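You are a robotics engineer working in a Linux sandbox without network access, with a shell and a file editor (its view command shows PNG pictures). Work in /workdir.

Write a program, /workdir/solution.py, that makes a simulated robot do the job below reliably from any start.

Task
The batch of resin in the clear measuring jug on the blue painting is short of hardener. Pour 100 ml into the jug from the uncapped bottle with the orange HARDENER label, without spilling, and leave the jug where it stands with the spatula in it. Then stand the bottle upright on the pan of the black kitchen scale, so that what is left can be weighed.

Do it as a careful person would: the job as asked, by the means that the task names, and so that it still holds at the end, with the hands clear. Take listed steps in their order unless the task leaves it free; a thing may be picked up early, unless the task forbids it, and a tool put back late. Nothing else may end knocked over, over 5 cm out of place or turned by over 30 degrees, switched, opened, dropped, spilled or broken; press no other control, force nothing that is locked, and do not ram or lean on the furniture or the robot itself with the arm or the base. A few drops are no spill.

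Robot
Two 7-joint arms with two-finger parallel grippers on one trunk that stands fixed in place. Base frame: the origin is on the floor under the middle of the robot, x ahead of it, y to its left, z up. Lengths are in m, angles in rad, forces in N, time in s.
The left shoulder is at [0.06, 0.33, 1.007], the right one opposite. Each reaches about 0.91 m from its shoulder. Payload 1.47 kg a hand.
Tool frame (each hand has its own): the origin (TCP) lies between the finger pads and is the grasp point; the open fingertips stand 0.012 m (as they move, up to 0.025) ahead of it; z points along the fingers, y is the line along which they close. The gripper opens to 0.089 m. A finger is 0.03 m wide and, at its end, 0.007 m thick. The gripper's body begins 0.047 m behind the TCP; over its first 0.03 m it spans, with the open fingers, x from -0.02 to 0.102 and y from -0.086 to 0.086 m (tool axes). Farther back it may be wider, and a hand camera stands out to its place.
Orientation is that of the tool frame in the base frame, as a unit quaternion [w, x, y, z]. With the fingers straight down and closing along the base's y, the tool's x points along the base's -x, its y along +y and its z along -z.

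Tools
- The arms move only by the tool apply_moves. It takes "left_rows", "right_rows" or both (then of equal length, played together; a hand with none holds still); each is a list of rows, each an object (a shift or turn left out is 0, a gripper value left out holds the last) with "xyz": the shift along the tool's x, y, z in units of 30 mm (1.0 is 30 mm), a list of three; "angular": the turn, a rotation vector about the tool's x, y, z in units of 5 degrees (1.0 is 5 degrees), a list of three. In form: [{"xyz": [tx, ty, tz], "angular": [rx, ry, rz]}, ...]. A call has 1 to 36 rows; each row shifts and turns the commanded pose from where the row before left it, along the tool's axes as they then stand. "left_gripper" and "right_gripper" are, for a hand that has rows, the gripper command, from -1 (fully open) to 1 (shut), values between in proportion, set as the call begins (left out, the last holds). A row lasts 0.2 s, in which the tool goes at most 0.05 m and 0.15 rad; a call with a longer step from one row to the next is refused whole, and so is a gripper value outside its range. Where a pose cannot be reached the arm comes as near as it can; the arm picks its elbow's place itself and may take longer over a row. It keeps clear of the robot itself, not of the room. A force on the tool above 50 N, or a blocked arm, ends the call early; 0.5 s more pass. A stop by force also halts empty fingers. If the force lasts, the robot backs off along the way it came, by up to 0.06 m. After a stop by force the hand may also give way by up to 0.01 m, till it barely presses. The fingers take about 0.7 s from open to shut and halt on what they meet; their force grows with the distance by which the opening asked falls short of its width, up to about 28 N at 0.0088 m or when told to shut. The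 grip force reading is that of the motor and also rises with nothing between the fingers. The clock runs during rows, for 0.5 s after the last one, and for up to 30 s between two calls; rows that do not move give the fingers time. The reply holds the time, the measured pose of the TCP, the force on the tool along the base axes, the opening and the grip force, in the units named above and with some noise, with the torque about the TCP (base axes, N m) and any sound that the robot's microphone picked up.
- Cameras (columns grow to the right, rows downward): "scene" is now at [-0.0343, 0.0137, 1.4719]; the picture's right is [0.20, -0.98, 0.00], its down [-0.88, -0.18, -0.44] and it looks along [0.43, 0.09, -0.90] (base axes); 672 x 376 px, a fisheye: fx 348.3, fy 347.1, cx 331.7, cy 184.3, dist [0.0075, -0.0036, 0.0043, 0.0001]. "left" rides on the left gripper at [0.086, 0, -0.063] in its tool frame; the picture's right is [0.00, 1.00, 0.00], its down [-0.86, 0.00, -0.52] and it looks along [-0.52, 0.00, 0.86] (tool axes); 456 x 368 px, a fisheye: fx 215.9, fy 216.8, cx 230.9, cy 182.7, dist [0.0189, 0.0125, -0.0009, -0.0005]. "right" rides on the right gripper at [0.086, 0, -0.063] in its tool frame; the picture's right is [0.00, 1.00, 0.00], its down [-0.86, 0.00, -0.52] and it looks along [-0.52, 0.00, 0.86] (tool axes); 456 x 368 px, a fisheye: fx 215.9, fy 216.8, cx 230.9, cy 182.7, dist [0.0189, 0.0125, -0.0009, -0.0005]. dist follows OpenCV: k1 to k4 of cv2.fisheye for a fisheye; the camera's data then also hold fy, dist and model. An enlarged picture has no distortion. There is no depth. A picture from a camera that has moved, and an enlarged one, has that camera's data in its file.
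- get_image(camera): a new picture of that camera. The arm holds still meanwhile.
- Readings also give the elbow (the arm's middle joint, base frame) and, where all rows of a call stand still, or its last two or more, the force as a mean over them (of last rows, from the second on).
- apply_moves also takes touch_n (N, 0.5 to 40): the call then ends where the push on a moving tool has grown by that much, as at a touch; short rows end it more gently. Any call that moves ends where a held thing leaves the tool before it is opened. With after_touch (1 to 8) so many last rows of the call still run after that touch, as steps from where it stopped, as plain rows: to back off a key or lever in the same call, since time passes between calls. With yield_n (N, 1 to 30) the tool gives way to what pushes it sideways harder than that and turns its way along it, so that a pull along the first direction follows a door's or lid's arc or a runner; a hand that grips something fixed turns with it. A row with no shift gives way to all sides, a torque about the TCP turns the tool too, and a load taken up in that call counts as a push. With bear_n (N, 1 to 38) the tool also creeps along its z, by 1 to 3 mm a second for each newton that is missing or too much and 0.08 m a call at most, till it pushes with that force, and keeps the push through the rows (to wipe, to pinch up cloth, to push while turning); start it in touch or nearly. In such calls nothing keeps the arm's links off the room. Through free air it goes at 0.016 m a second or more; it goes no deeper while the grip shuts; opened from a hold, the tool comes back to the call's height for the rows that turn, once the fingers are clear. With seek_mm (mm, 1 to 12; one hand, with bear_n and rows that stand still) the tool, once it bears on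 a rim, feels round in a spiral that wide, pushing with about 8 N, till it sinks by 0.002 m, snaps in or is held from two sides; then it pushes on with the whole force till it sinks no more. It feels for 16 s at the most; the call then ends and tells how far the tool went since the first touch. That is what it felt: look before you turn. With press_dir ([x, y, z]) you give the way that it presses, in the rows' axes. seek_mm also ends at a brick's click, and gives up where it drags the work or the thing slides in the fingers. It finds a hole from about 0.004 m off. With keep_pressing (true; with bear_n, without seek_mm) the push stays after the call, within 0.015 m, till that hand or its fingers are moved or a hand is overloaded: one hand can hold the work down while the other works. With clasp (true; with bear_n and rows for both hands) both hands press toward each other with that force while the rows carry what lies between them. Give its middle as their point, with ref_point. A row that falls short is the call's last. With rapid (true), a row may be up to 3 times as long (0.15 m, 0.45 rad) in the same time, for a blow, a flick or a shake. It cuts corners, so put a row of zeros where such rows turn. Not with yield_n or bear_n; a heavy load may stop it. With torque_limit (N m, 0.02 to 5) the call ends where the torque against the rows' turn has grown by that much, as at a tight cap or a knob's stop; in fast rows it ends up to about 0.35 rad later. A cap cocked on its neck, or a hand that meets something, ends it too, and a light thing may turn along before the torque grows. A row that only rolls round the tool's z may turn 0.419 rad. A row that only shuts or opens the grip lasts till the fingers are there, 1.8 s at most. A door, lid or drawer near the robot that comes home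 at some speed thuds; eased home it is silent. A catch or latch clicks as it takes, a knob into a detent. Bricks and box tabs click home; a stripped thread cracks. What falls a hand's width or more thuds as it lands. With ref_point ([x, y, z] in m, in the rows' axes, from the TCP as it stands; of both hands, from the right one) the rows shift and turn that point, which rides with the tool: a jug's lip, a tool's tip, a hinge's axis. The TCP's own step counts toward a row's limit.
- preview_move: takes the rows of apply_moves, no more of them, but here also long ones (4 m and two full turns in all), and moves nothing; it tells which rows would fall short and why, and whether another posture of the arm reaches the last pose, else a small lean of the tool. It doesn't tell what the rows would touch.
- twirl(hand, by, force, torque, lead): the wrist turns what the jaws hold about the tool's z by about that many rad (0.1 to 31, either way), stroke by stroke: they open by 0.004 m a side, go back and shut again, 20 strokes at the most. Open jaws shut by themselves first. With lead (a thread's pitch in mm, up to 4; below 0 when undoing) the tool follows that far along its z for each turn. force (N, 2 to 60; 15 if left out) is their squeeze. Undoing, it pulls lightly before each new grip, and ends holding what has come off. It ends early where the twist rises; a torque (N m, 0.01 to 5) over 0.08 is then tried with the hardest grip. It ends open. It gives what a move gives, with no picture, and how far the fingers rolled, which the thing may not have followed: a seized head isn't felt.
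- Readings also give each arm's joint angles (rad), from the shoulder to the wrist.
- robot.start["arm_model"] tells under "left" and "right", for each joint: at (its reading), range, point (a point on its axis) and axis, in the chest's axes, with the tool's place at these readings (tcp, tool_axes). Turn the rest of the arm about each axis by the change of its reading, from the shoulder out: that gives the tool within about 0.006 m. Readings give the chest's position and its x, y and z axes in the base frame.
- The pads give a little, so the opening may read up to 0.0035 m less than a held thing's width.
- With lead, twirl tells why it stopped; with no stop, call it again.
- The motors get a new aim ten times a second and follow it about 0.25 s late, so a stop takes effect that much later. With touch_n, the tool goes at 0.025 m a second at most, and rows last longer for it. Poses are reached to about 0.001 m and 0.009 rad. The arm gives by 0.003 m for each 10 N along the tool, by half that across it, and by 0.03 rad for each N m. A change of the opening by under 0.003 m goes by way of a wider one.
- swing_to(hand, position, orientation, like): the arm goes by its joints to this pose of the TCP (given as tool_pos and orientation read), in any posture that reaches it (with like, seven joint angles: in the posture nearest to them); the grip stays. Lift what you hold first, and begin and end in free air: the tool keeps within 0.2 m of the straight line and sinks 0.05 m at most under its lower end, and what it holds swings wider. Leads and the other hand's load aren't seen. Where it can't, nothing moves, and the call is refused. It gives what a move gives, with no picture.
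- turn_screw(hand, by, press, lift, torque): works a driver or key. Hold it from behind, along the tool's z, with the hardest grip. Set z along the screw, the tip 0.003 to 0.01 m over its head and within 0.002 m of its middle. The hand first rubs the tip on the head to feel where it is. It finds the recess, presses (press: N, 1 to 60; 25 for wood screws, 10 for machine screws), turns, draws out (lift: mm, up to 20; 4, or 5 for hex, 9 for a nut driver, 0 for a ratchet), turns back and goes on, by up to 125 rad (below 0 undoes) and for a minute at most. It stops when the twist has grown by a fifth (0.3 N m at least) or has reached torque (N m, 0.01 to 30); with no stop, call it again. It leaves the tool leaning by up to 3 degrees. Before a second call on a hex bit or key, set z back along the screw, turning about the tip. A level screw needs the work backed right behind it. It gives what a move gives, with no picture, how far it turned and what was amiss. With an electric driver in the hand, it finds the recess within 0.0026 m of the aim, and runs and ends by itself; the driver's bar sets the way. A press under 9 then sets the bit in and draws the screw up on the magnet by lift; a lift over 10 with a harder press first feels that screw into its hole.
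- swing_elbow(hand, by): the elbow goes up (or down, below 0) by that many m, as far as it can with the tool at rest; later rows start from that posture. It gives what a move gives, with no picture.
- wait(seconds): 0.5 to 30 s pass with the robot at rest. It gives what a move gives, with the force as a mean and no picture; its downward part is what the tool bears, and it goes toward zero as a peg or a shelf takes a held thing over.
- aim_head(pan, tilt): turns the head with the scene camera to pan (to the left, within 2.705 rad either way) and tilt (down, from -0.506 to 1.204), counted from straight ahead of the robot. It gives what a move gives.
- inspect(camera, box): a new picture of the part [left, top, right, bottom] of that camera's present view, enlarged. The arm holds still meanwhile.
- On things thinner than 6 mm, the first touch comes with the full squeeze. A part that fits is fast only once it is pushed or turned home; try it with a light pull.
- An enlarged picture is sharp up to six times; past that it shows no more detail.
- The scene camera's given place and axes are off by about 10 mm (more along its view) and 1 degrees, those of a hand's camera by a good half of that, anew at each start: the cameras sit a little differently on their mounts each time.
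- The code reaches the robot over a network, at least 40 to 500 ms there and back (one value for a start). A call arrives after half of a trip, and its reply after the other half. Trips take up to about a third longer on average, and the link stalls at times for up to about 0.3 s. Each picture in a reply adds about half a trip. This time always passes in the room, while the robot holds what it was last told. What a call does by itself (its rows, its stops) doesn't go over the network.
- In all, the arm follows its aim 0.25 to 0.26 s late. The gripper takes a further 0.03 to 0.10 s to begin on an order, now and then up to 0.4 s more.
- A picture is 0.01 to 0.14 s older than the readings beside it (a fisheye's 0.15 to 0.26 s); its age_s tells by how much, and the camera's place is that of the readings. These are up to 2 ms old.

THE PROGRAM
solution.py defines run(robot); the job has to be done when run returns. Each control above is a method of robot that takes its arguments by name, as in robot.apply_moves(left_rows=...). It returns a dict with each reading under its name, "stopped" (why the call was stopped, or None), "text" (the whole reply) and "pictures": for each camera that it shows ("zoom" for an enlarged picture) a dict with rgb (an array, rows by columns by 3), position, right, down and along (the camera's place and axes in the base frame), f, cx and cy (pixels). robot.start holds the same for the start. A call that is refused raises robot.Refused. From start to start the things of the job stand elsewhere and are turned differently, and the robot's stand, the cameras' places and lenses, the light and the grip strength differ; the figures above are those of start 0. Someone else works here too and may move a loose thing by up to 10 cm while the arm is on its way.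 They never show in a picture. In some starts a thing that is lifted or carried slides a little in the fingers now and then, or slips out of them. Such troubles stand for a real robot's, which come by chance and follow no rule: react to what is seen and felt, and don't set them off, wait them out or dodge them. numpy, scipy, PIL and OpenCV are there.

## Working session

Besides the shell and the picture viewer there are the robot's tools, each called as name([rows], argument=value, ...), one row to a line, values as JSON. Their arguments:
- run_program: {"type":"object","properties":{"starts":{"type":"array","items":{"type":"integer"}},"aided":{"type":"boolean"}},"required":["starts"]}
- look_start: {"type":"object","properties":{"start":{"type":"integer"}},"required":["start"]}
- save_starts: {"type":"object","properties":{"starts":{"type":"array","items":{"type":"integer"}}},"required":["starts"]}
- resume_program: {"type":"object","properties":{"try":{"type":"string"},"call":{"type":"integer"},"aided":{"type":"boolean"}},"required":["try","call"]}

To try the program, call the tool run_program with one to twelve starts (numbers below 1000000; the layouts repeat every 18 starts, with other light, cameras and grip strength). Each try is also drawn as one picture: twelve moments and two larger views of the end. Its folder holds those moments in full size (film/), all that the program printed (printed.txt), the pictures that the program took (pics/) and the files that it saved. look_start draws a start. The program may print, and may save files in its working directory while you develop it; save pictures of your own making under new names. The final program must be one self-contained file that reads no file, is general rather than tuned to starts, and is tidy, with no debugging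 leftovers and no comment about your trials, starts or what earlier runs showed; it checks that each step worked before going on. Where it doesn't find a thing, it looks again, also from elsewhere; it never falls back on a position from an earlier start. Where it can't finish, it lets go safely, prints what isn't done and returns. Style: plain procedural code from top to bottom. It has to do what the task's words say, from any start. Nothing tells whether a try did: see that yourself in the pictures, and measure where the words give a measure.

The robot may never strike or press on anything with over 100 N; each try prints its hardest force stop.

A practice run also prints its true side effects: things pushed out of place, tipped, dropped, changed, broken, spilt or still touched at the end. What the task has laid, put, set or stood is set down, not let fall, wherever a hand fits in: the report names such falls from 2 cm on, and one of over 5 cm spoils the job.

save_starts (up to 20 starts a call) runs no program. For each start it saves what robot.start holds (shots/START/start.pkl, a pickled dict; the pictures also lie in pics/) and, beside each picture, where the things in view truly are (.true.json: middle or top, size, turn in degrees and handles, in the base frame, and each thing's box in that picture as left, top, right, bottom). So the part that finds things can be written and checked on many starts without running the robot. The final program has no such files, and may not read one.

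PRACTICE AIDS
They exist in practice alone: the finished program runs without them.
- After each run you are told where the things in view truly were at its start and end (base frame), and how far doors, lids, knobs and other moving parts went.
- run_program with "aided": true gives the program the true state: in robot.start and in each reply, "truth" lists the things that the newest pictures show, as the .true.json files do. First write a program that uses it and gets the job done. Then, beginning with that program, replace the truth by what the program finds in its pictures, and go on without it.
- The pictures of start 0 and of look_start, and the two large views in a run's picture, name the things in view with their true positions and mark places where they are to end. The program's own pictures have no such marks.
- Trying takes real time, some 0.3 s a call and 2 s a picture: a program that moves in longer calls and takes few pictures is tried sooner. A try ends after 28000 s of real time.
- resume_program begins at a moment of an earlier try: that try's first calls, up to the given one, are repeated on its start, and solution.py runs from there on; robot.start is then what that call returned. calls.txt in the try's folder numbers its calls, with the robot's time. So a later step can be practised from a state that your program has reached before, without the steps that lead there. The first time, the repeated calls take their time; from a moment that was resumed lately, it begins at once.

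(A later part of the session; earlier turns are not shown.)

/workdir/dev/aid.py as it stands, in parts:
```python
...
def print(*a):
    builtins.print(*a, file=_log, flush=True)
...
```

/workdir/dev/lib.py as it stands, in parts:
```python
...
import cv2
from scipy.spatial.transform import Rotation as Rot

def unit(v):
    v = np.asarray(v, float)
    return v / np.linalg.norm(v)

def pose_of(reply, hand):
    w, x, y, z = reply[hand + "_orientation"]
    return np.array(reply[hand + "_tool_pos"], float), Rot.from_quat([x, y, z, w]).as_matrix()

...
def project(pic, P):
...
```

```bash
cd /workdir && tail -9 runs/015_start23/log.txt | cut -c1-220; cat > dev/dat.py <<'E'
import pickle, glob, numpy as np, cv2
def load(pattern='runs/01[5-9]_start*/data.pkl'):
    out={}
    for f in sorted(glob.glob('/workdir/'+pattern)):
        out[int(f.split('start')[1].split('/')[0])]=pickle.load(open(f,'rb'))
    return out
def get(D,tag,k=0):
    L=[e for e in D if e['tag']==tag]
    return L[k] if L else None
def bgr(e): return cv2.cvtColor(e['pic']['rgb'],cv2.COLOR_RGB2BGR)
def sheet(ims,cols,path='/workdir/view/a.png',scale=1):
    h=max(i.shape[0] for i in ims); w=max(i.shape[1] for i in ims)
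    rows=-(-len(ims)//cols); out=np.zeros((rows*h,cols*w,3),np.uint8)
    for k,i in enumerate(ims):
        if i.ndim==2: i=cv2.cvtColor(i,cv2.COLOR_GRAY2BGR)
        out[k//cols*h:k//cols*h+i.shape[0],k%cols*w:k%cols*w+i.shape[1]]=i
    if scale!=1: out=cv2.resize(out,None,fx=scale,fy=scale,interpolation=cv2.INTER_AREA)
    cv2.imwrite(path,out)
E
cd dev && python3 - <<'E'
from dat import *
A=load(); D=A[23]
sheet([bgr(get(D,t)) for t in ('tile0','tile1','tile2')],3,scale=.85)
sheet([bgr(get(D,t)) for t in ('start_left','high','pre','around','shut','lift','look','stage','tilt55','tilt65','right0','right2')],4,'/workdir/view/b.png')
E
```

```text
go left [0.5262 0.1956 1.139 ] err [ 0.0006 -0.     -0.0007] [ 0.0049 -0.0022 -0.0089] [0.576, -0.469, -0.091, 2.367, -1.194, 0.719, 1.477] t 94.9
HAND stage2 ([1.2, 0.4, -22.3], 1.024, 0) 0.0675 27.4 94.9 None
go left [ 0.538 -0.32   1.118] err [0.0033 0.     0.0013] [-0.001  -0.0065  0.0051] [0.791, 0.635, 0.246, 1.196, -0.979, 0.438, 0.967] t 101.3
HAND over ([0.7, -1.0, -25.3], 1.0, 2) 0.0675 26.6 101.3 None
go left [ 0.538 -0.32   1.028] err [-0.0036  0.0012 -0.0002] [-0.0004  0.0038  0.0062] [0.874, 0.675, 0.08, 1.321, -1.187, 0.284, 1.272] t 104.8
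STOP stopped in row 6 (left hand): the force on the tool changed by as much as was asked; the commanded pose now lies on the row's line, as far along as the tool got
go left [ 0.538 -0.32   0.968] err [-0.0005  0.0001  0.0463] [ 0.0009  0.006  -0.0035] [0.878, 0.7, 0.063, 1.314, -1.21, 0.258, 1.299] t 106.7
go left [ 0.4898 -0.2835  1.1045] err [ 0.0002 -0.0009 -0.0001] [ 0.0006  0.0016 -0.0003] [0.84, 0.41, 0.154, 1.536, -1.079, 0.34, 1.164] t 111.7
HAND left ([54.0, -41.6, -135.4], 0.878, 0) 0.0886 0.0 111.7 None
```

View /workdir/view/a.png

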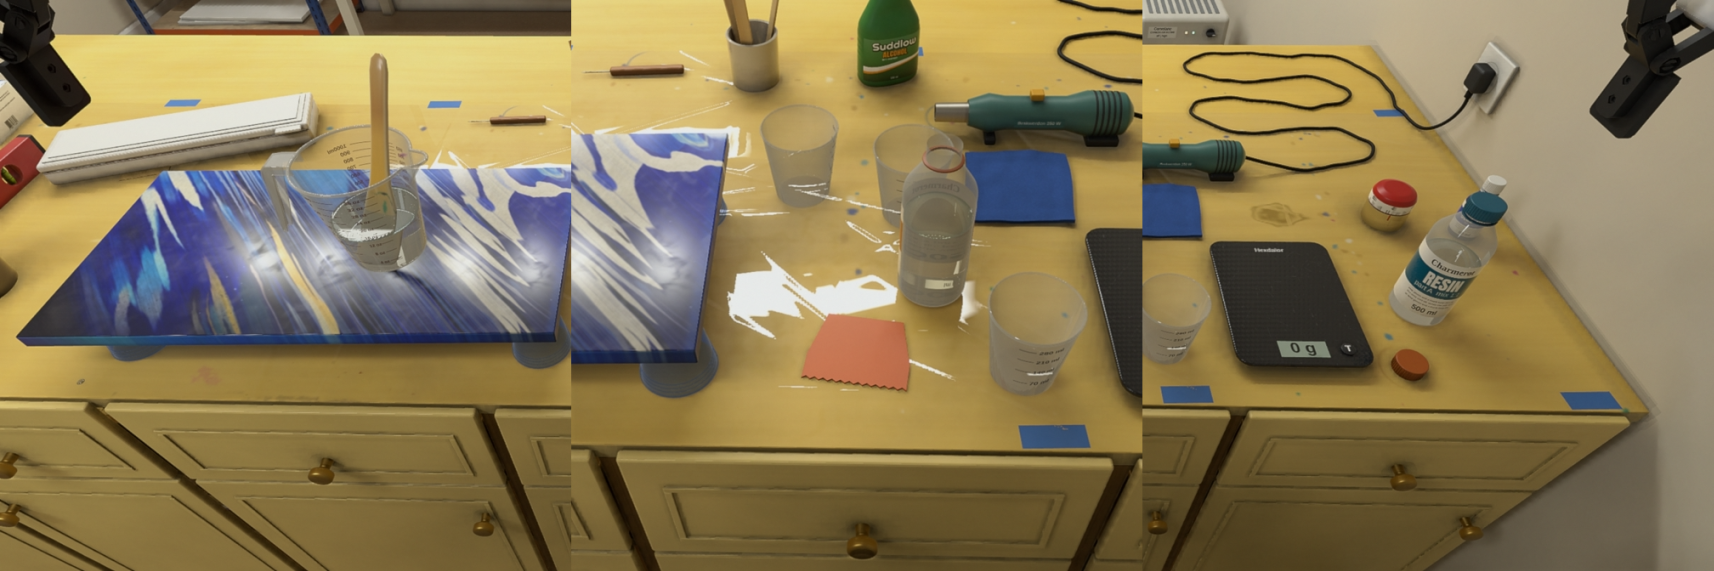

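View /workdir/view/b.png

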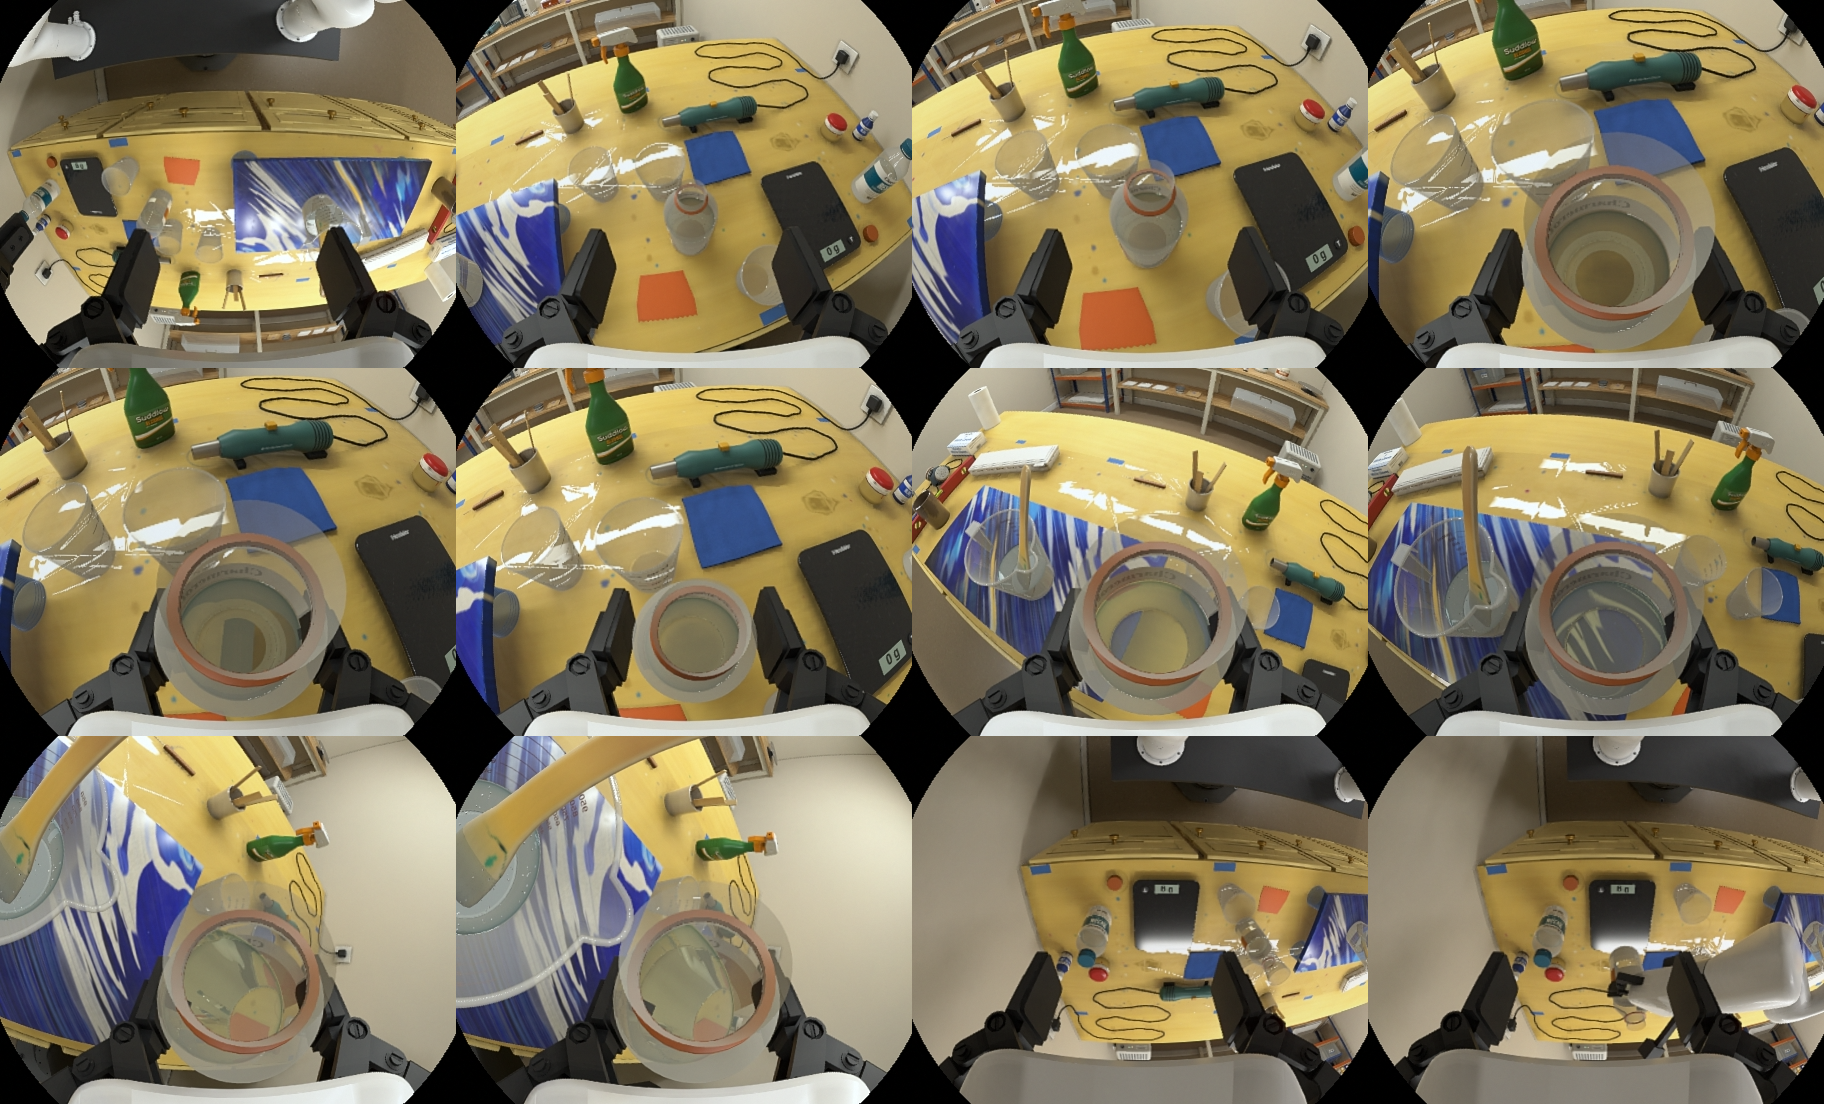

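```bash
cd /workdir && ls runs/015_start23/film; tail -12 runs/015_start23/calls.txt | tr '\n' ';'; python3 - <<'E'
import re,glob,numpy as np
P=[];
for f in glob.glob('/workdir/runs/015*/log.txt')+['/workdir/runs/012_start5/log.txt']:
    E=[];stop=False
    for l in open(f):
        if l.startswith('STOP'): stop=True
        m=re.match(r'go left \[.*?\] err \[(.*?)\] \[(.*?)\]',l)
        if m:
            e=np.array(m[1].split()+m[2].split(),float)
            E.append(e if np.abs(e[:3]).max()<.006 else None)
    P+=[(a,b) for a,b in zip(E,E[1:]) if a is not None and b is not None]
a=np.array([p[0] for p in P]);b=np.array([p[1] for p in P])
print(len(a),a.std(0).round(4),[round(np.corrcoef(a[:,i],b[:,i])[0,1],2) for i in range(6)])
E
```

```text
00_0s.png
01_5s.png
02_18s.png
03_25s.png
04_31s.png
05_43s.png
06_50s.png
07_88s.png
08_95s.png
09_101s.png
10_109s.png
11_112s.png
46 95.1 s get_image;47 95.3 s get_image;48 101.3 s apply_moves;49 101.5 s get_image;50 101.7 s get_image;51 102.0 s get_image;52 104.8 s apply_moves;53 106.7 s apply_moves;54 108.8 s apply_moves;55 111.7 s apply_moves;56 111.9 s get_image;57 112.1 s get_image;92 [0.0013 0.001  0.001  0.0029 0.0027 0.0031] [np.float64(-0.45), np.float64(-0.36), np.float64(-0.31), np.float64(-0.37), np.float64(-0.32), np.float64(-0.37)]
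```

View /workdir/runs/015_start23/film.png

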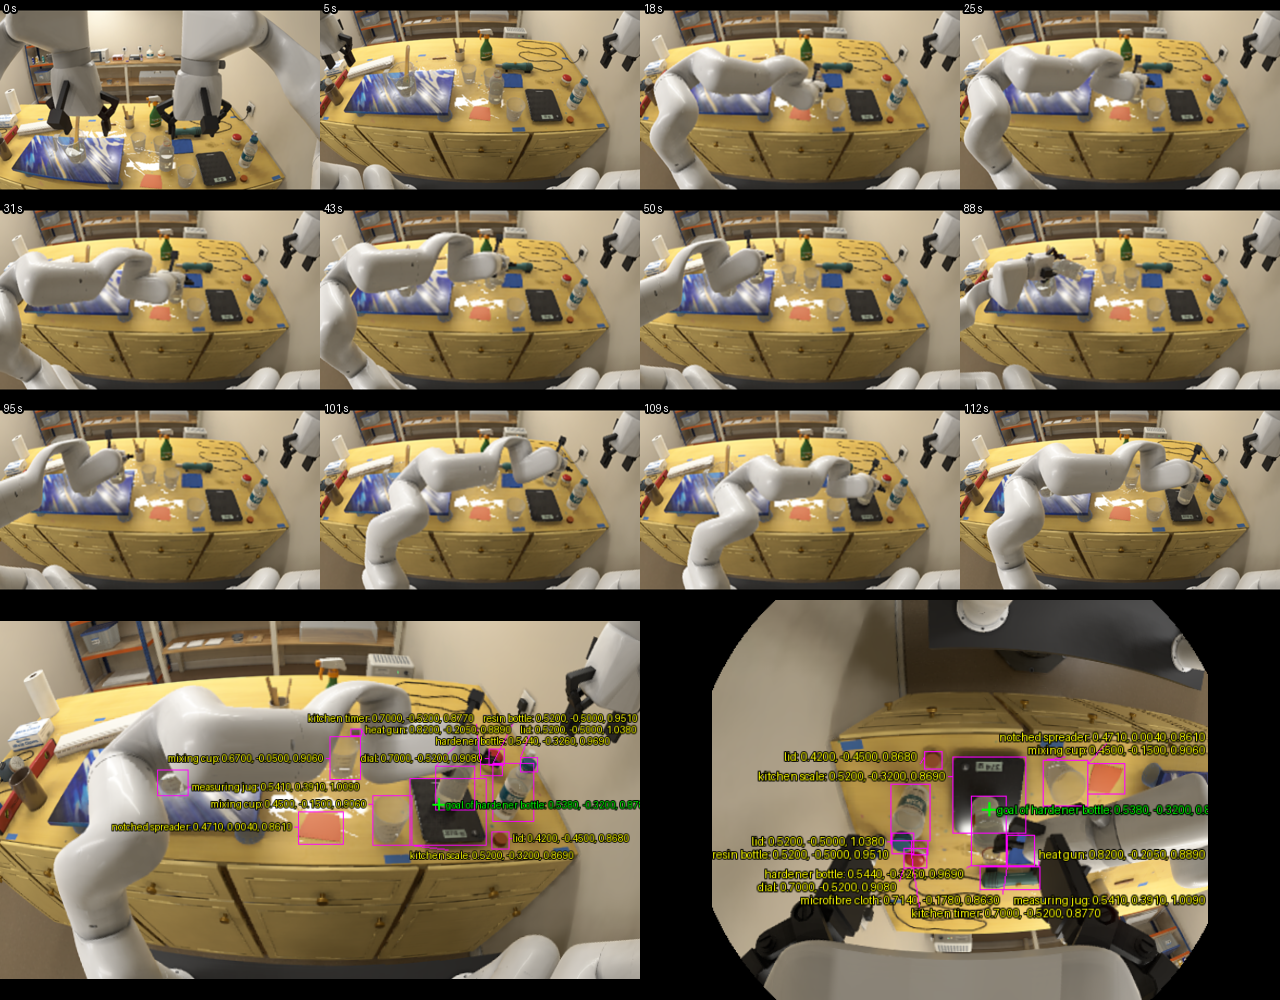

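```bash
cd /workdir
cat > dev/see.py <<'E'
RING_RADIUS = 0.0178
RIM_RADIUS = 0.0645
SCALE_SIZE = (0.22, 0.17)

def plane_view(pic, image, centre, half, cell, axes=np.eye(3)):
    """The image as seen square on in a plane through centre; rows run along axes[:, 0], columns along axes[:, 1]."""
    n = int(round(half / cell))
    a, b = np.mgrid[-n:n + 1, -n:n + 1] * cell
    uv = project(pic, centre + a[..., None] * axes[:, 0] + b[..., None] * axes[:, 1]).astype(np.float32)
    return cv2.remap(image, uv[..., 0], uv[..., 1], cv2.INTER_LINEAR, borderValue=float("nan"))

def orangeness(pic):
    rgb = pic["rgb"].astype(np.float32)
    return np.clip((rgb[..., 0] - rgb[..., 1]) / (rgb.sum(2) + 30), 0, 0.25) / 0.08

def paleness(pic):
    return np.log(pic["rgb"].min(2).astype(np.float32) + 30) / 0.15

def circle_votes(view, radius, gap):
    pad = int(math.ceil(radius + gap))
    n = view.shape[0] - 2 * pad
    total = np.zeros((n, n), np.float32)
    turns = np.linspace(0, 2 * np.pi, 48, endpoint=False)
    for t in turns:
        inner, on, outer = (view[i:i + n, j:j + n] for i, j in
                            [(pad + round(r * math.cos(t)), pad + round(r * math.sin(t))) for r in (radius - gap, radius, radius + gap)])
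        ridge = np.maximum(np.nan_to_num(on - np.maximum(inner, outer)), 0)
        total += ridge / (ridge + 0.5)
    return total / len(turns)

def find_circle(pic, image, radius, gap, near, reach, rise, axes=np.eye(3)):
    up = axes[:, 2]
    best, score = np.array(near, float), 0.0
    for cell, spacing in ((gap / 2.5, gap / radius / 2.5), (gap / 8, gap / radius / 12)):
        sight = best - pic["position"]
        depth = abs(sight @ up)
        ratios = np.exp(np.arange(math.log(max(1 - rise / depth, 0.3)), math.log(1 + rise / depth), spacing))
        score = -1
        for ratio in ratios:
            centre = pic["position"] + sight * ratio
            view = plane_view(pic, image, centre, reach + radius + gap, cell, axes)
            votes = circle_votes(cv2.GaussianBlur(view, (0, 0), gap / cell / 4), radius / cell, gap / cell)
            i, j = np.unravel_index(votes.argmax(), votes.shape)
            if votes[i, j] > score:
                score = votes[i, j]
                best = centre + axes[:, :2] @ (np.array([i, j]) - votes.shape[0] // 2) * cell
        reach, rise = gap, depth * gap / radius * .6
    return best, float(score)
E
cat > dev/p1.py <<'E'
from dat import *
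exec(open('lib.py').read()); exec(open('see.py').read())
np.set_printoptions(precision=1,suppress=True,linewidth=200)
A=load()
for s,D in A.items():
    print('==',s)
    for tag in ('tile0','tile1','tile2','high','pre','around','shut','lift','look','over','left'):
        e=get(D,tag); pic=e['pic']; t=e['truth']['hardener bottle']
        ring=np.array(t['centre'])+[0,0,.165-.0915]
        t0=time.time()
        if tag.startswith('tile'):
            c=pic['position']+np.array(pic['along'])*(1.03-pic['position'][2])/pic['along'][2]
            b,sc=find_circle(pic,orangeness(pic),RING_RADIUS,.004,c,.3,.1)
        else:
            b,sc=find_circle(pic,orangeness(pic),RING_RADIUS,.004,ring+[.005,.005,.005],.12 if tag in('high','pre','left') else .03,.05)
        R=pose_of(e['read'],'left')[1]
        print(tag,round(sc,2),(b-ring)*1000,'tool',(R.T@(b-ring))*1000,round(time.time()-t0,1))
E
cd dev && python3 p1.py
```

```text
== 20
tile0 0.11 [-429.   412.3   79.4] tool [429.  412.3 -79.4] 0.2
tile1 0.55 [11.8  6.6 -3. ] tool [-11.8   6.6   3. ] 0.2
tile2 0.15 [-400.7   45.6  127.5] tool [ 400.7   45.6 -127.5] 0.2
high 0.6 [ 9.2  3.9 -8.9] tool [-4.2 -7.  10.6] 0.1
pre 0.69 [ 6.7  4.  -4. ] tool [-1.2 -6.2  6.1] 0.1
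around 0.61 [ 4.6  4.9 -0.7] tool [ 0.6 -6.3  2.4] 0.1
shut 0.61 [ 4.4  5.  -1.6] tool [-0.4 -6.3  2.7] 0.1
lift 0.59 [ 4.8  5.4 -1.6] tool [-0.2 -6.8  2.9] 0.1
look 0.56 [ 0.3  5.8 -0.7] tool [ 0.8 -5.1  2.8] 0.0
over 0.54 [ 5.9  3.5 -0.6] tool [ 0.7 -6.4  2.5] 0.0
left 0.57 [ 7.3  2.7 -1.2] tool [ 1.1 -6.6  4.2] 0.1
== 21
tile0 0.19 [66.2 87.6 72.1] tool [-66.2  87.6 -72.1] 0.2
tile1 0.53 [  1.8  20.3 -25.6] tool [-1.8 20.3 25.6] 0.2
tile2 0.21 [  -7.3 -207.3  132.3] tool [   7.3 -207.3 -132.3] 0.2
high 0.54 [ 3.5  3.3 -8.9] tool [-6.1 -3.6  7.3] 0.1
pre 0.59 [ 0.5  3.5 -2.6] tool [-2.1 -3.5  1.6] 0.1
around 0.37 [-0.4  3.2 -1.5] tool [-1.6 -3.1  0.2] 0.0
shut 0.45 [-0.9  2.9 -1.4] tool [-1.8 -2.9 -0.3] 0.0
lift 0.39 [-1.6  3.4 -0.5] tool [-1.4 -3.3 -1.3] 0.0
look 0.4 [-2.1  2.1 -1.4] tool [-1.7 -2.8 -0.2] 0.0
over 0.46 [ 0.6  4.  -0.5] tool [-1.4 -3.5 -1.4] 0.0
left 0.57 [ 1.2  3.2 -1.3] tool [-1.6 -3.3 -0.1] 0.1
== 22
tile0 0.14 [275.1 220.2   1.9] tool [-275.1  220.2   -1.9] 0.2
tile1 0.65 [ 7.9  0.5 19.2] tool [ -7.9   0.5 -19.2] 0.2
tile2 0.12 [ 255.6 -194.9  -35. ] tool [-255.6 -194.9   35. ] 0.2
high 0.53 [-4.3 -0.7  5.8] tool [ 3.   2.  -6.3] 0.1
pre 0.63 [-5.9  0.7 10.8] tool [  6.4   1.2 -10.5] 0.1
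around 0.34 [-6.4  1.1 12.6] tool [  7.8   0.9 -11.9] 0.1
shut 0.33 [-6.5  1.1 12. ] tool [  7.2   1.  -11.6] 0.1
lift 0.35 [-6.5  1.1 12.9] tool [  7.9   1.  -12.1] 0.1
look 0.4 [-5.8 -4.7 12. ] tool [  6.8   1.8 -12.3] 0.1
over 0.3 [-5.6  3.  12. ] tool [  7.3   1.3 -11.4] 0.1
left 0.56 [-4.7  3.3 12.3] tool [  7.9   0.5 -11.1] 0.1
== 23
tile0 0.11 [-404.3  327.9   79.4] tool [404.3 327.9 -79.4] 0.2
tile1 0.55 [ 16.  -19.9  -3. ] tool [-16.  -19.9   3. ] 0.2
tile2 0.15 [-407.9  -19.6  168.2] tool [ 407.9  -19.6 -168.2] 0.2
high 0.54 [ 1.3 -4.6 -4.3] tool [-2.4  4.   4.4] 0.1
pre 0.61 [ 0.7 -4.  -1.4] tool [-0.3  3.6  2.2] 0.1
around 0.48 [-0.7 -3.3  3.5] tool [ 3.2  3.3 -1.6] 0.0
shut 0.5 [-0.  -3.4  2.7] tool [ 2.8  3.3 -0.5] 0.0
lift 0.48 [-2.  -3.8  0.9] tool [ 0.4  4.2 -1.2] 0.0
look 0.49 [ 2.4 -2.   3.4] tool [ 3.6  2.9 -0.6] 0.0
over 0.46 [-2.8 -1.   2.3] tool [ 1.2  2.5 -2.5] 0.0
left 0.57 [-0.6 -3.6  1.5] tool [2.2 3.2 0.8] 0.1
== 24
tile0 0.14 [-98.1 199.  112.7] tool [  98.1  199.  -112.7] 0.2
tile1 0.55 [ 1.3 -0.3 35.8] tool [ -1.3  -0.3 -35.8] 0.2
tile2 0.14 [-52.5 -56.9 168.2] tool [  52.5  -56.9 -168.2] 0.2
high 0.6 [ 1.4 -0.8 -2.4] tool [-1.3  0.3  2.6] 0.1
pre 0.68 [-1.5 -0.3  5.1] tool [ 3.8  0.7 -3.7] 0.1
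around 0.43 [-2.7 -0.3  7.6] tool [ 5.3  1.1 -5.9] 0.1
shut 0.46 [-2.  -0.4  6.7] tool [ 4.9  1.  -4.9] 0.1
lift 0.44 [-1.8 -0.4  5.8] tool [ 4.3  1.  -4.3] 0.1
look 0.42 [-1.8 -1.7  5.8] tool [ 3.8  0.8 -5. ] 0.1
over 0.41 [-1.9 -0.3  6.7] tool [ 5.1  1.3 -4.6] 0.1
left 0.57 [-1.   0.2  6.8] tool [ 5.4  0.4 -4.3] 0.1
== 25
tile0 0.15 [-22.5 233.   43.8] tool [ 22.5 233.  -43.8] 0.2
tile1 0.53 [ 2.4 14.2 14.3] tool [ -2.4  14.2 -14.3] 0.2
tile2 0.16 [ -38.2 -303.8  168.3] tool [  38.2 -303.8 -168.3] 0.2
high 0.55 [  9.1  -6.9 -17.5] tool [-10.4   6.2  17. ] 0.1
pre 0.61 [  7.4  -5.8 -15.1] tool [-9.1  5.3 14.3] 0.1
around 0.54 [  5.   -5.1 -11.5] tool [-7.3  4.7 10.4] 0.0
shut 0.58 [  5.8  -5.4 -12.5] tool [-7.7  4.9 11.6] 0.0
lift 0.56 [  5.6  -5.8 -11.5] tool [-7.   5.3 10.9] 0.0
look 0.59 [  6.8  -2.  -11.5] tool [-7.3  4.6 10.4] 0.0
over 0.52 [  1.4  -7.7 -12.5] tool [-7.7  4.9 11.6] 0.0
left 0.57 [  2.9  -9.4 -13.5] tool [-7.5  5.3 14. ] 0.1
```

```bash
cd /workdir/dev && cat > p2.py <<'E'
from dat import *
exec(open('lib.py').read()); exec(open('see.py').read())
A=load()
off={20:[0,-6.3,2.7],22:[7.5,1,-11.8],25:[-7.5,4.9,11],21:[-1.6,-3.1,0]}
ims=[]
for s in (22,25):
    D=A[s]
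    mx=np.max([bgr(get(D,t)) for t in ('start_left','high','pre')],0)
    e=get(D,'pre'); pic=dict(e['pic']); p,R=pose_of(e['read'],'left')
    im=cv2.resize((255*(mx[200:368,40:420]/255.)**.6).astype(np.uint8),None,fx=4,fy=4,interpolation=cv2.INTER_CUBIC)
    for sg in (-1,1):
        pts=np.array([[x,sg*y,z] for x,y,z in [(.015,.0445,-.025),(.015,.0445,.012),(-.015,.0445,.012),(-.015,.0445,-.025),(-.015,.0445,.012),(.015,.0445,.012),(.015,.0515,.012),(.015,.0515,-.025)]])
        uv=project(pic,p+(pts+np.array(off[s])/1000)@R.T)
        cv2.polylines(im,[((uv-[40,200]+.5)*4).astype(np.int32)],False,(0,0,255),1)
    ims.append(im); print(e['read']['left_opening'],R.T@(np.array(pic['position'])-p))
sheet(ims,1)
E
python3 p2.py
```

```text
0.0887 [ 0.08675745  0.00039817 -0.06334569]
0.0888 [ 0.08631322  0.00014139 -0.06392525]
```

View /workdir/view/a.png

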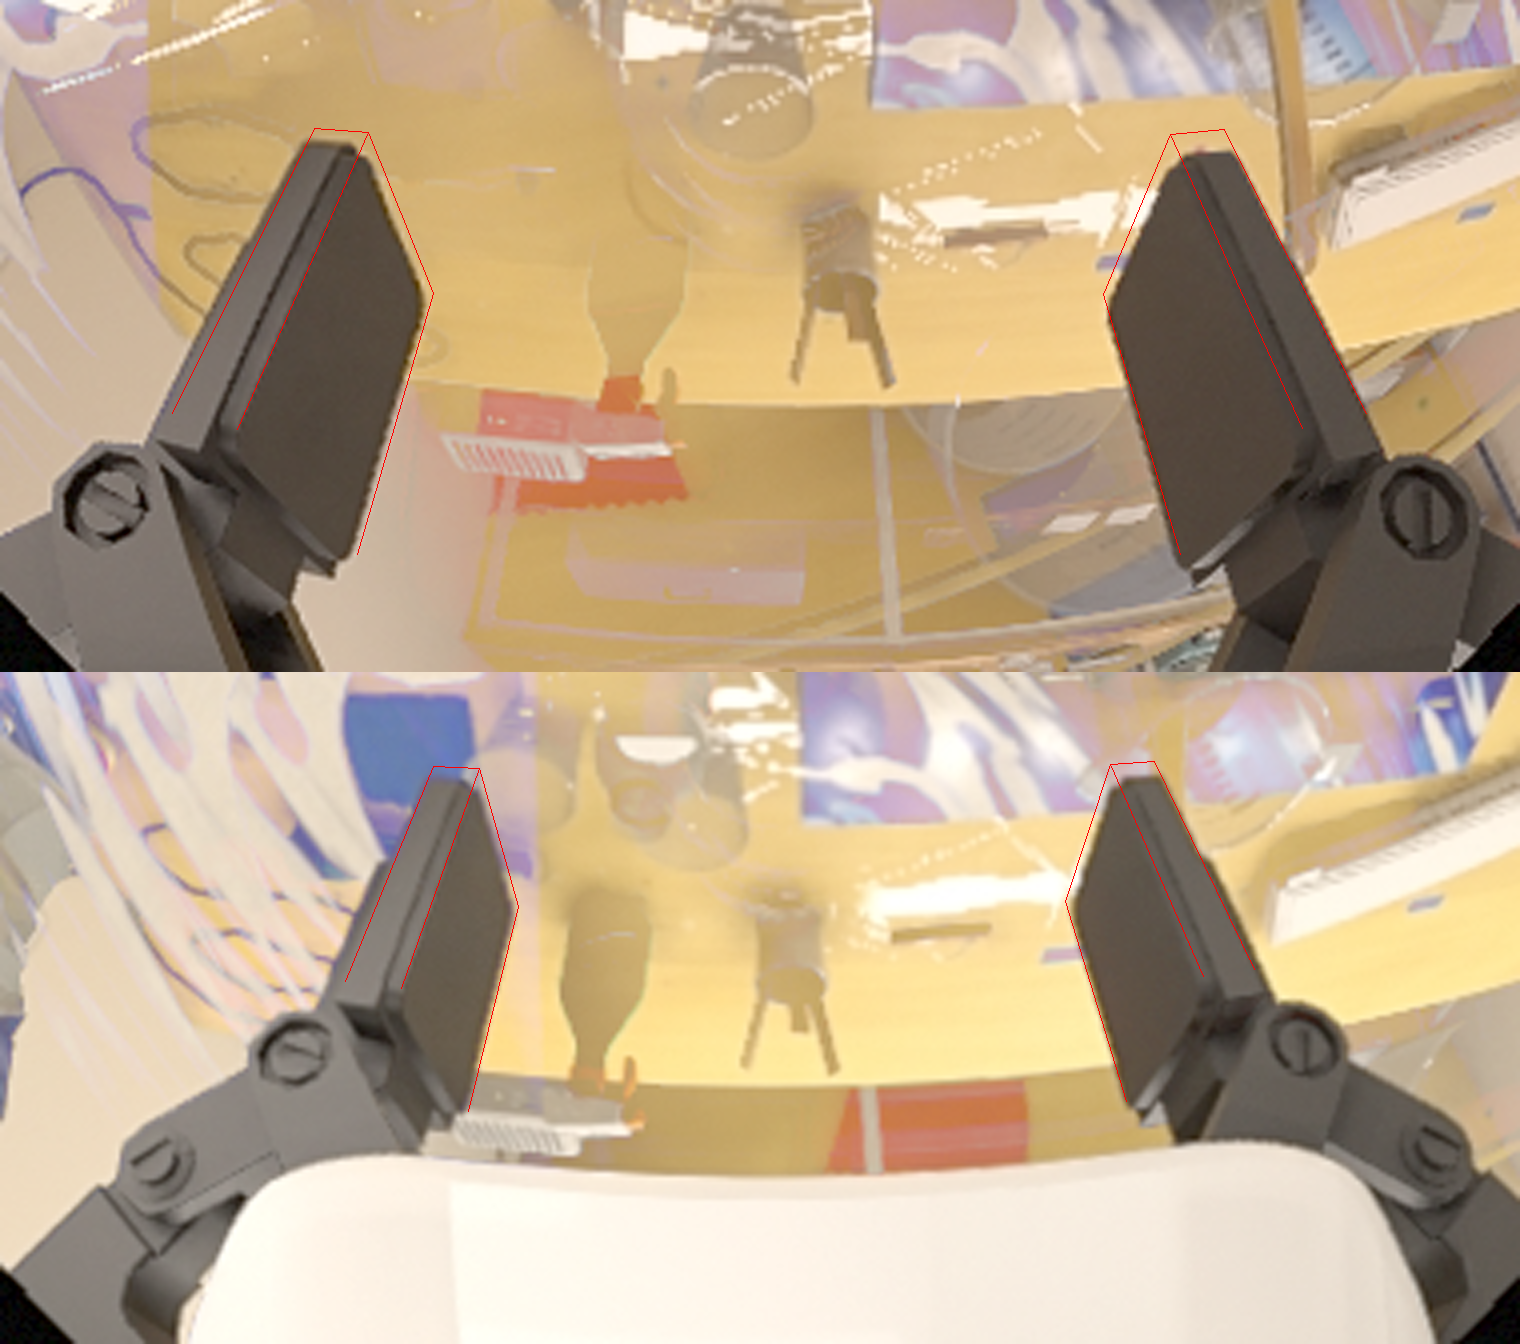

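```bash
cd /workdir/dev && cat >> see.py <<'E'

def sample(image, uv):
    return ndimage.map_coordinates(image, [uv[..., 1], uv[..., 0]], order=1, mode="nearest")

def in_tool_frame(pic, p, R):
    return dict(pic, position=R.T @ (np.array(pic["position"]) - p), **{k: R.T @ np.array(pic[k]) for k in ("right", "down", "along")})

def fit_fingers(mount, pictures):
    """Where the hand camera really sits, from the outline of the open fingers."""
    bright = np.log(np.max([p["rgb"].max(2) for p in pictures], 0).astype(np.float32) + 20)
    corners = np.array([[.015, .0515, -.012], [.015, .0515, .0105], [.015, .0455, .0105], [-.015, .0445, .011], [-.015, .0445, -.02]])
    points, outward = [], []
    for side in (-1, 1):
        outline = corners * [1, side, 1]
        for a, b in zip(outline, outline[1:]):
            du, dv = unit(project(mount, b) - project(mount, a))
            points += [a + (b - a) * t for t in np.linspace(.2, .8, 6)]
            outward += [side * np.array([-dv, du])] * 6
    points, outward = np.array(points), np.array(outward)
    shift = np.zeros(3)
    for step, n, across in ((.0015, 16, 3), (.0003, 7, 1.2)):
        shifts = shift + np.mgrid[-n:n + 1, -n:n + 1, -n:n + 1].reshape(3, -1).T * step
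        uv = project(mount, points - shifts[:, None])
        edge = np.clip(sample(bright, uv + across * outward) - sample(bright, uv - across * outward), -.3, 1).mean(1)
        shift = shifts[edge.argmax()]
    return shift, float(edge.max())

def find_scale(pic, near, reach):
    rgb = pic["rgb"].astype(np.float32)
    colour = np.clip((rgb.max(2) - rgb.min(2)) / (rgb.max(2) + 25) / .45, 0, 1)
    light = rgb[..., 1] / np.percentile(rgb[..., 1], 90)
    cell = .003
    best = (-1, None)
    a, b = (round(s / cell / 2) for s in SCALE_SIZE)
    for yaw in np.radians(np.arange(-90, 90, 3)):
        axes = Rot.from_rotvec([0, 0, yaw]).as_matrix()
        c = np.nan_to_num(plane_view(pic, colour, near, reach + .14, cell, axes))
        l = np.nan_to_num(plane_view(pic, light, near, reach + .14, cell, axes), nan=1)
        def mean(view, di, dj, hi, hj):
            return np.roll(cv2.blur(view, (2 * hj + 1, 2 * hi + 1)), (-di, -dj), (0, 1))
        sides = [mean(c, s * (a + 4), 0, 4, b - 4) - mean(c, s * (a - 4), 0, 4, b - 4) for s in (-1, 1)]
        sides += [mean(c, 0, s * (b + 4), a - 4, 4) - mean(c, 0, s * (b - 4), a - 4, 4) for s in (-1, 1)]
        score = np.mean(sides, 0) * np.clip(1.3 - mean(l, 0, 0, a, b) - mean(c, 0, 0, a, b), 0, 1)
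        i, j = np.unravel_index(score.argmax(), score.shape)
        if score[i, j] > best[0]:
            ends = [mean(l, s * 28, 0, 3, 8)[i, j] - max(mean(l, s * 28, t * 17, 3, 3)[i, j] for t in (-1, 1)) for s in (-1, 1)]
            centre = near + axes[:, :2] @ (np.array([i, j]) - score.shape[0] // 2) * cell
            best = (float(score[i, j]), centre + axes[:, 0] * .018 * np.sign(ends[0] - ends[1]), ends)
    return best
E
sed -i 's/^from scipy.spatial.transform import Rotation as Rot/from scipy import ndimage\nfrom scipy.spatial.transform import Rotation as Rot/' lib.py
cat > p3.py <<'E'
from dat import *
exec(open('lib.py').read()); exec(open('see.py').read())
np.set_printoptions(precision=1,suppress=True,linewidth=200)
A=load()
for s,D in A.items():
    M={};SH={}
    for hand,tags in (('left',('start_left','high')),('right',('start_right','right0'))):
        e=get(D,tags[0]); M[hand]=in_tool_frame(e['pic'],*pose_of(e['read'],hand))
        t0=time.time(); SH[hand],sc=fit_fingers(M[hand],[get(D,t)['pic'] for t in tags])
        print('==',s,hand,SH[hand]*1000,round(sc,2),round(time.time()-t0,1),end=' ')
    print()
    def cal(e,hand='left'):
        R=pose_of(e['read'],hand)[1]; return dict(e['pic'],position=np.array(e['pic']['position'])+R@SH[hand]),R
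    out=[]
    for tag in ('high','pre','around','look'):
        e=get(D,tag); pic,R=cal(e); t=e['truth']['hardener bottle']
        ring=np.array(t['centre'])+[0,0,.165-.0915]
        b,sc=find_circle(pic,orangeness(pic),RING_RADIUS,.004,ring+[.005,.005,.005],.12 if tag in('high','pre','left') else .03,.05)
        out+=[tag,round(sc,2),(b-ring)*1000]
    print(*out); out=[]
    for tag in ('tile0','tile1','tile2','look','look_zoom','stage','tilt55','tilt65'):
        e=get(D,tag); pic=e['pic']; j=np.array(get(D,'look')['truth']['measuring jug']['centre'])+[0,-.026,0]; j[2]=1.079
        if tag.startswith('tile'):
            c=pic['position']+np.array(pic['along'])*(1.08-pic['position'][2])/pic['along'][2]
            b,sc=find_circle(pic,paleness(pic),RIM_RADIUS,.005,c,.3,.06)
        else:
            pic,R=cal(e); b,sc=find_circle(pic,paleness(pic),RIM_RADIUS,.005,j+[.01,.01,.01],.13,.04 if tag[:4]!='tilt' else .012)
        out+=[tag,round(sc,2),(b-j)*1000]
    print(*out); out=[]
    for tag in ('wide','right0','right1','right2'):
        e=get(D,tag); pic=e['pic'] if tag=='wide' else cal(e,'right')[0]; pan=np.array(get(D,'right2')['truth']['kitchen scale pan']['top'])
        t0=time.time(); sc,b,ends=find_scale(pic,np.array([.6,0,.869]) if tag=='wide' else pan+[.02,.02,-.009],.5 if tag=='wide' else .13)
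        out+=[tag,round(sc,2),(b-pan)[:2]*1000,np.round(ends,2).tolist(),round(time.time()-t0,1)]
    print(*out)
E
python3 p3.py
```

```text
== 20 left [ 1.5  6.6 -1.8] 0.78 0.3 == 20 right [ 2.7  0.  -3. ] 0.82 0.2 
high 0.6 [ 5.3 -1.9 -5.5] pre 0.69 [ 3.7 -1.7 -2.9] around 0.6 [ 1.2 -0.8  1.5] look 0.56 [ 2.3 -0.3  1.5]
tile0 0.24 [-212.  -104.7   38.6] tile1 0.19 [-215.8 -425.6   36.1] tile2 0.16 [-134.8 -598.4  -57.9] look 0.53 [3.5 9.2 0.8] look_zoom 0.55 [3.1 8.3 0.8] stage 0.54 [2.6 8.7 0.4] tilt55 0.19 [ 25.6 -92.4   5.7] tilt65 0.15 [  -7.  -106.8    1.1]
wide 0.4 [11. 11.] [0.36000001430511475, 0.019999999552965164] 1.5 right0 0.23 [5. 2.] [0.3400000035762787, 0.009999999776482582] 0.3 right1 0.23 [5. 2.] [0.36000001430511475, 0.009999999776482582] 0.3 right2 0.21 [5. 2.] [0.3100000023841858, 0.0] 0.2
== 21 left [3.  2.1 2.1] 0.64 0.3 == 21 right [0.3 0.  6.3] 0.81 0.2 
high 0.54 [ 5.7  1.  -5.2] pre 0.59 [ 3.7  1.1 -1. ] around 0.37 [2.4 0.8 0.3] look 0.4 [1.7 1.4 0.3]
tile0 0.22 [  46.3 -156.2   -8.4] tile1 0.18 [-139.9 -471.8  -34. ] tile2 0.18 [-252.7 -701.5   10.5] look 0.49 [ 1.9 10.2 -0.5] look_zoom 0.51 [ 1.1  9.5 -0.5] stage 0.49 [ 2.4 10.2 -0.8] tilt55 0.18 [ 29.3 -88.4  -1.3] tilt65 0.16 [  -9.7 -101.4    7.2]
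wide 0.16 [-530.6  663.1] [0.0, 0.0] 1.4 right0 0.39 [5. 2.] [0.3700000047683716, 0.05000000074505806] 0.3 right1 0.38 [5. 2.] [0.3700000047683716, 0.05000000074505806] 0.3 right2 0.38 [5. 2.] [0.3400000035762787, 0.03999999910593033] 0.3
== 22 left [-6.9  0.6 13.2] 0.74 0.3 == 22 right [-1.5  0.6  3.3] 0.85 0.2 
high 0.53 [ 3.5 -3.7 -7.7] pre 0.63 [ 2.3 -2.7 -3.2] around 0.33 [ 0.8 -2.  -0. ] look 0.41 [ 1.7 -1.9  0. ]
tile0 0.25 [  28.  -201.    62.5] tile1 0.27 [ -38.7 -296.5  -48.8] tile2 0.17 [-228.5 -706.7   41. ] look 0.53 [ 3.1  7.1 -0.2] look_zoom 0.52 [ 3.1  5.8 -0.2] stage 0.54 [ 2.4  7.2 -0.5] tilt55 0.16 [  54.1 -119.    23.4] tilt65 0.15 [  82.5 -108.9   21.2]
wide 0.4 [24. -6.] [0.33000001311302185, -0.0] 1.4 right0 0.48 [-1. -4.] [0.4000000059604645, 0.05000000074505806] 0.3 right1 0.48 [ 2. -4.] [0.4099999964237213, 0.10000000149011612] 0.3 right2 0.38 [-1. -4.] [0.38999998569488525, -0.10000000149011612] 0.3
== 23 left [-1.2 -4.2  1.5] 0.81 0.3 == 23 right [-2.1  3.9 -8.1] 0.91 0.2 
high 0.54 [ 4.3 -0.8 -7.8] pre 0.61 [ 2.7 -0.3 -2.7] around 0.48 [1.2 0.4 1.8] look 0.49 [0.8 2.1 1.5]
tile0 0.26 [-82.  -73.3  64.8] tile1 0.2 [-270.6 -399.    43.6] tile2 0.18 [-189.3 -603.1   -3. ] look 0.53 [ 1.4  9.9 -3.9] look_zoom 0.55 [ 1.3 11.4 -5.4] stage 0.52 [ 0.7  9.4 -2.4] tilt55 0.17 [ 22.6 -91.5  -0.1] tilt65 0.18 [  20.3 -119.9   18.2]
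wide 0.45 [ 11. -22.] [0.3700000047683716, 0.029999999329447746] 1.5 right0 0.42 [ 2. -1.] [0.3199999928474426, -0.0] 0.3 right1 0.42 [-1. -1.] [0.3799999952316284, 0.0] 0.3 right2 0.39 [-1. -1.] [0.36000001430511475, -0.009999999776482582] 0.3
== 24 left [-4.2  0.3  6.6] 0.73 0.3 == 24 right [-4.8  3.6  3. ] 0.87 0.2 
high 0.6 [ 3.  -1.9 -5.9] pre 0.68 [ 3.3 -2.  -4. ] around 0.43 [ 1.  -1.8  0. ] look 0.41 [ 1.7 -0.5 -1.6]
tile0 0.19 [ -28.3 -182.1   -5.6] tile1 0.21 [-209.3 -448.5   46. ] tile2 0.18 [-140.3 -625.8  -28.2] look 0.52 [-0.7  8.6 -3.6] look_zoom 0.52 [-1.3  7.9 -3.6] stage 0.52 [-0.5  7.7 -2.1] tilt55 0.16 [ 22.2 -96.1   0.2] tilt65 0.15 [ -3.5 -90.   24.7]
wide 0.38 [ 41. -15.] [0.28999999165534973, 0.0] 1.5 right0 0.3 [ 5. -1.] [0.3100000023841858, -0.009999999776482582] 0.3 right1 0.3 [ 5. -1.] [0.3199999928474426, -0.009999999776482582] 0.3 right2 0.28 [ 2. -1.] [0.3400000035762787, -0.009999999776482582] 0.3
== 25 left [  7.8  -3.9 -10.5] 0.7 0.3 == 25 right [ 6.3  2.1 -6.9] 0.82 0.2 
high 0.55 [ 4.8 -2.4 -7. ] pre 0.61 [ 2.8 -1.8 -3.7] around 0.54 [ 0.  -0.8  0.8] look 0.59 [ 0.4 -0.3 -0.4]
tile0 0.24 [-172.9  -68.2   15.7] tile1 0.2 [ -86.  -345.9  -45.9] tile2 0.17 [-169.3 -579.2    2.4] look 0.49 [ 2.8  7.1 -3. ] look_zoom 0.51 [ 2.4  8.7 -4.6] stage 0.49 [ 1.8  6.5 -2.2] tilt55 0.19 [ 21.1 -88.    6.9] tilt65 0.17 [-0.1  9.6  2.8]
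wide 0.49 [22.  2.] [0.3799999952316284, 0.009999999776482582] 1.5 right0 0.29 [2. 5.] [0.4300000071525574, 0.09000000357627869] 0.3 right1 0.3 [2. 5.] [0.4300000071525574, 0.09000000357627869] 0.3 right2 0.3 [2. 5.] [0.3799999952316284, -0.009999999776482582] 0.3
```

```bash
cd /workdir/dev
python3 - <<'E'
from dat import *
A=load()
sheet([bgr(get(A[20],'right0')),bgr(get(A[25],'right0')),bgr(get(A[21],'wide'))[4:372,180:636],bgr(get(A[20],'right3')),bgr(get(A[21],'right3')),bgr(get(A[22],'tile0'))[60:428,150:606]],3)
E
```

```text
(no output)
```

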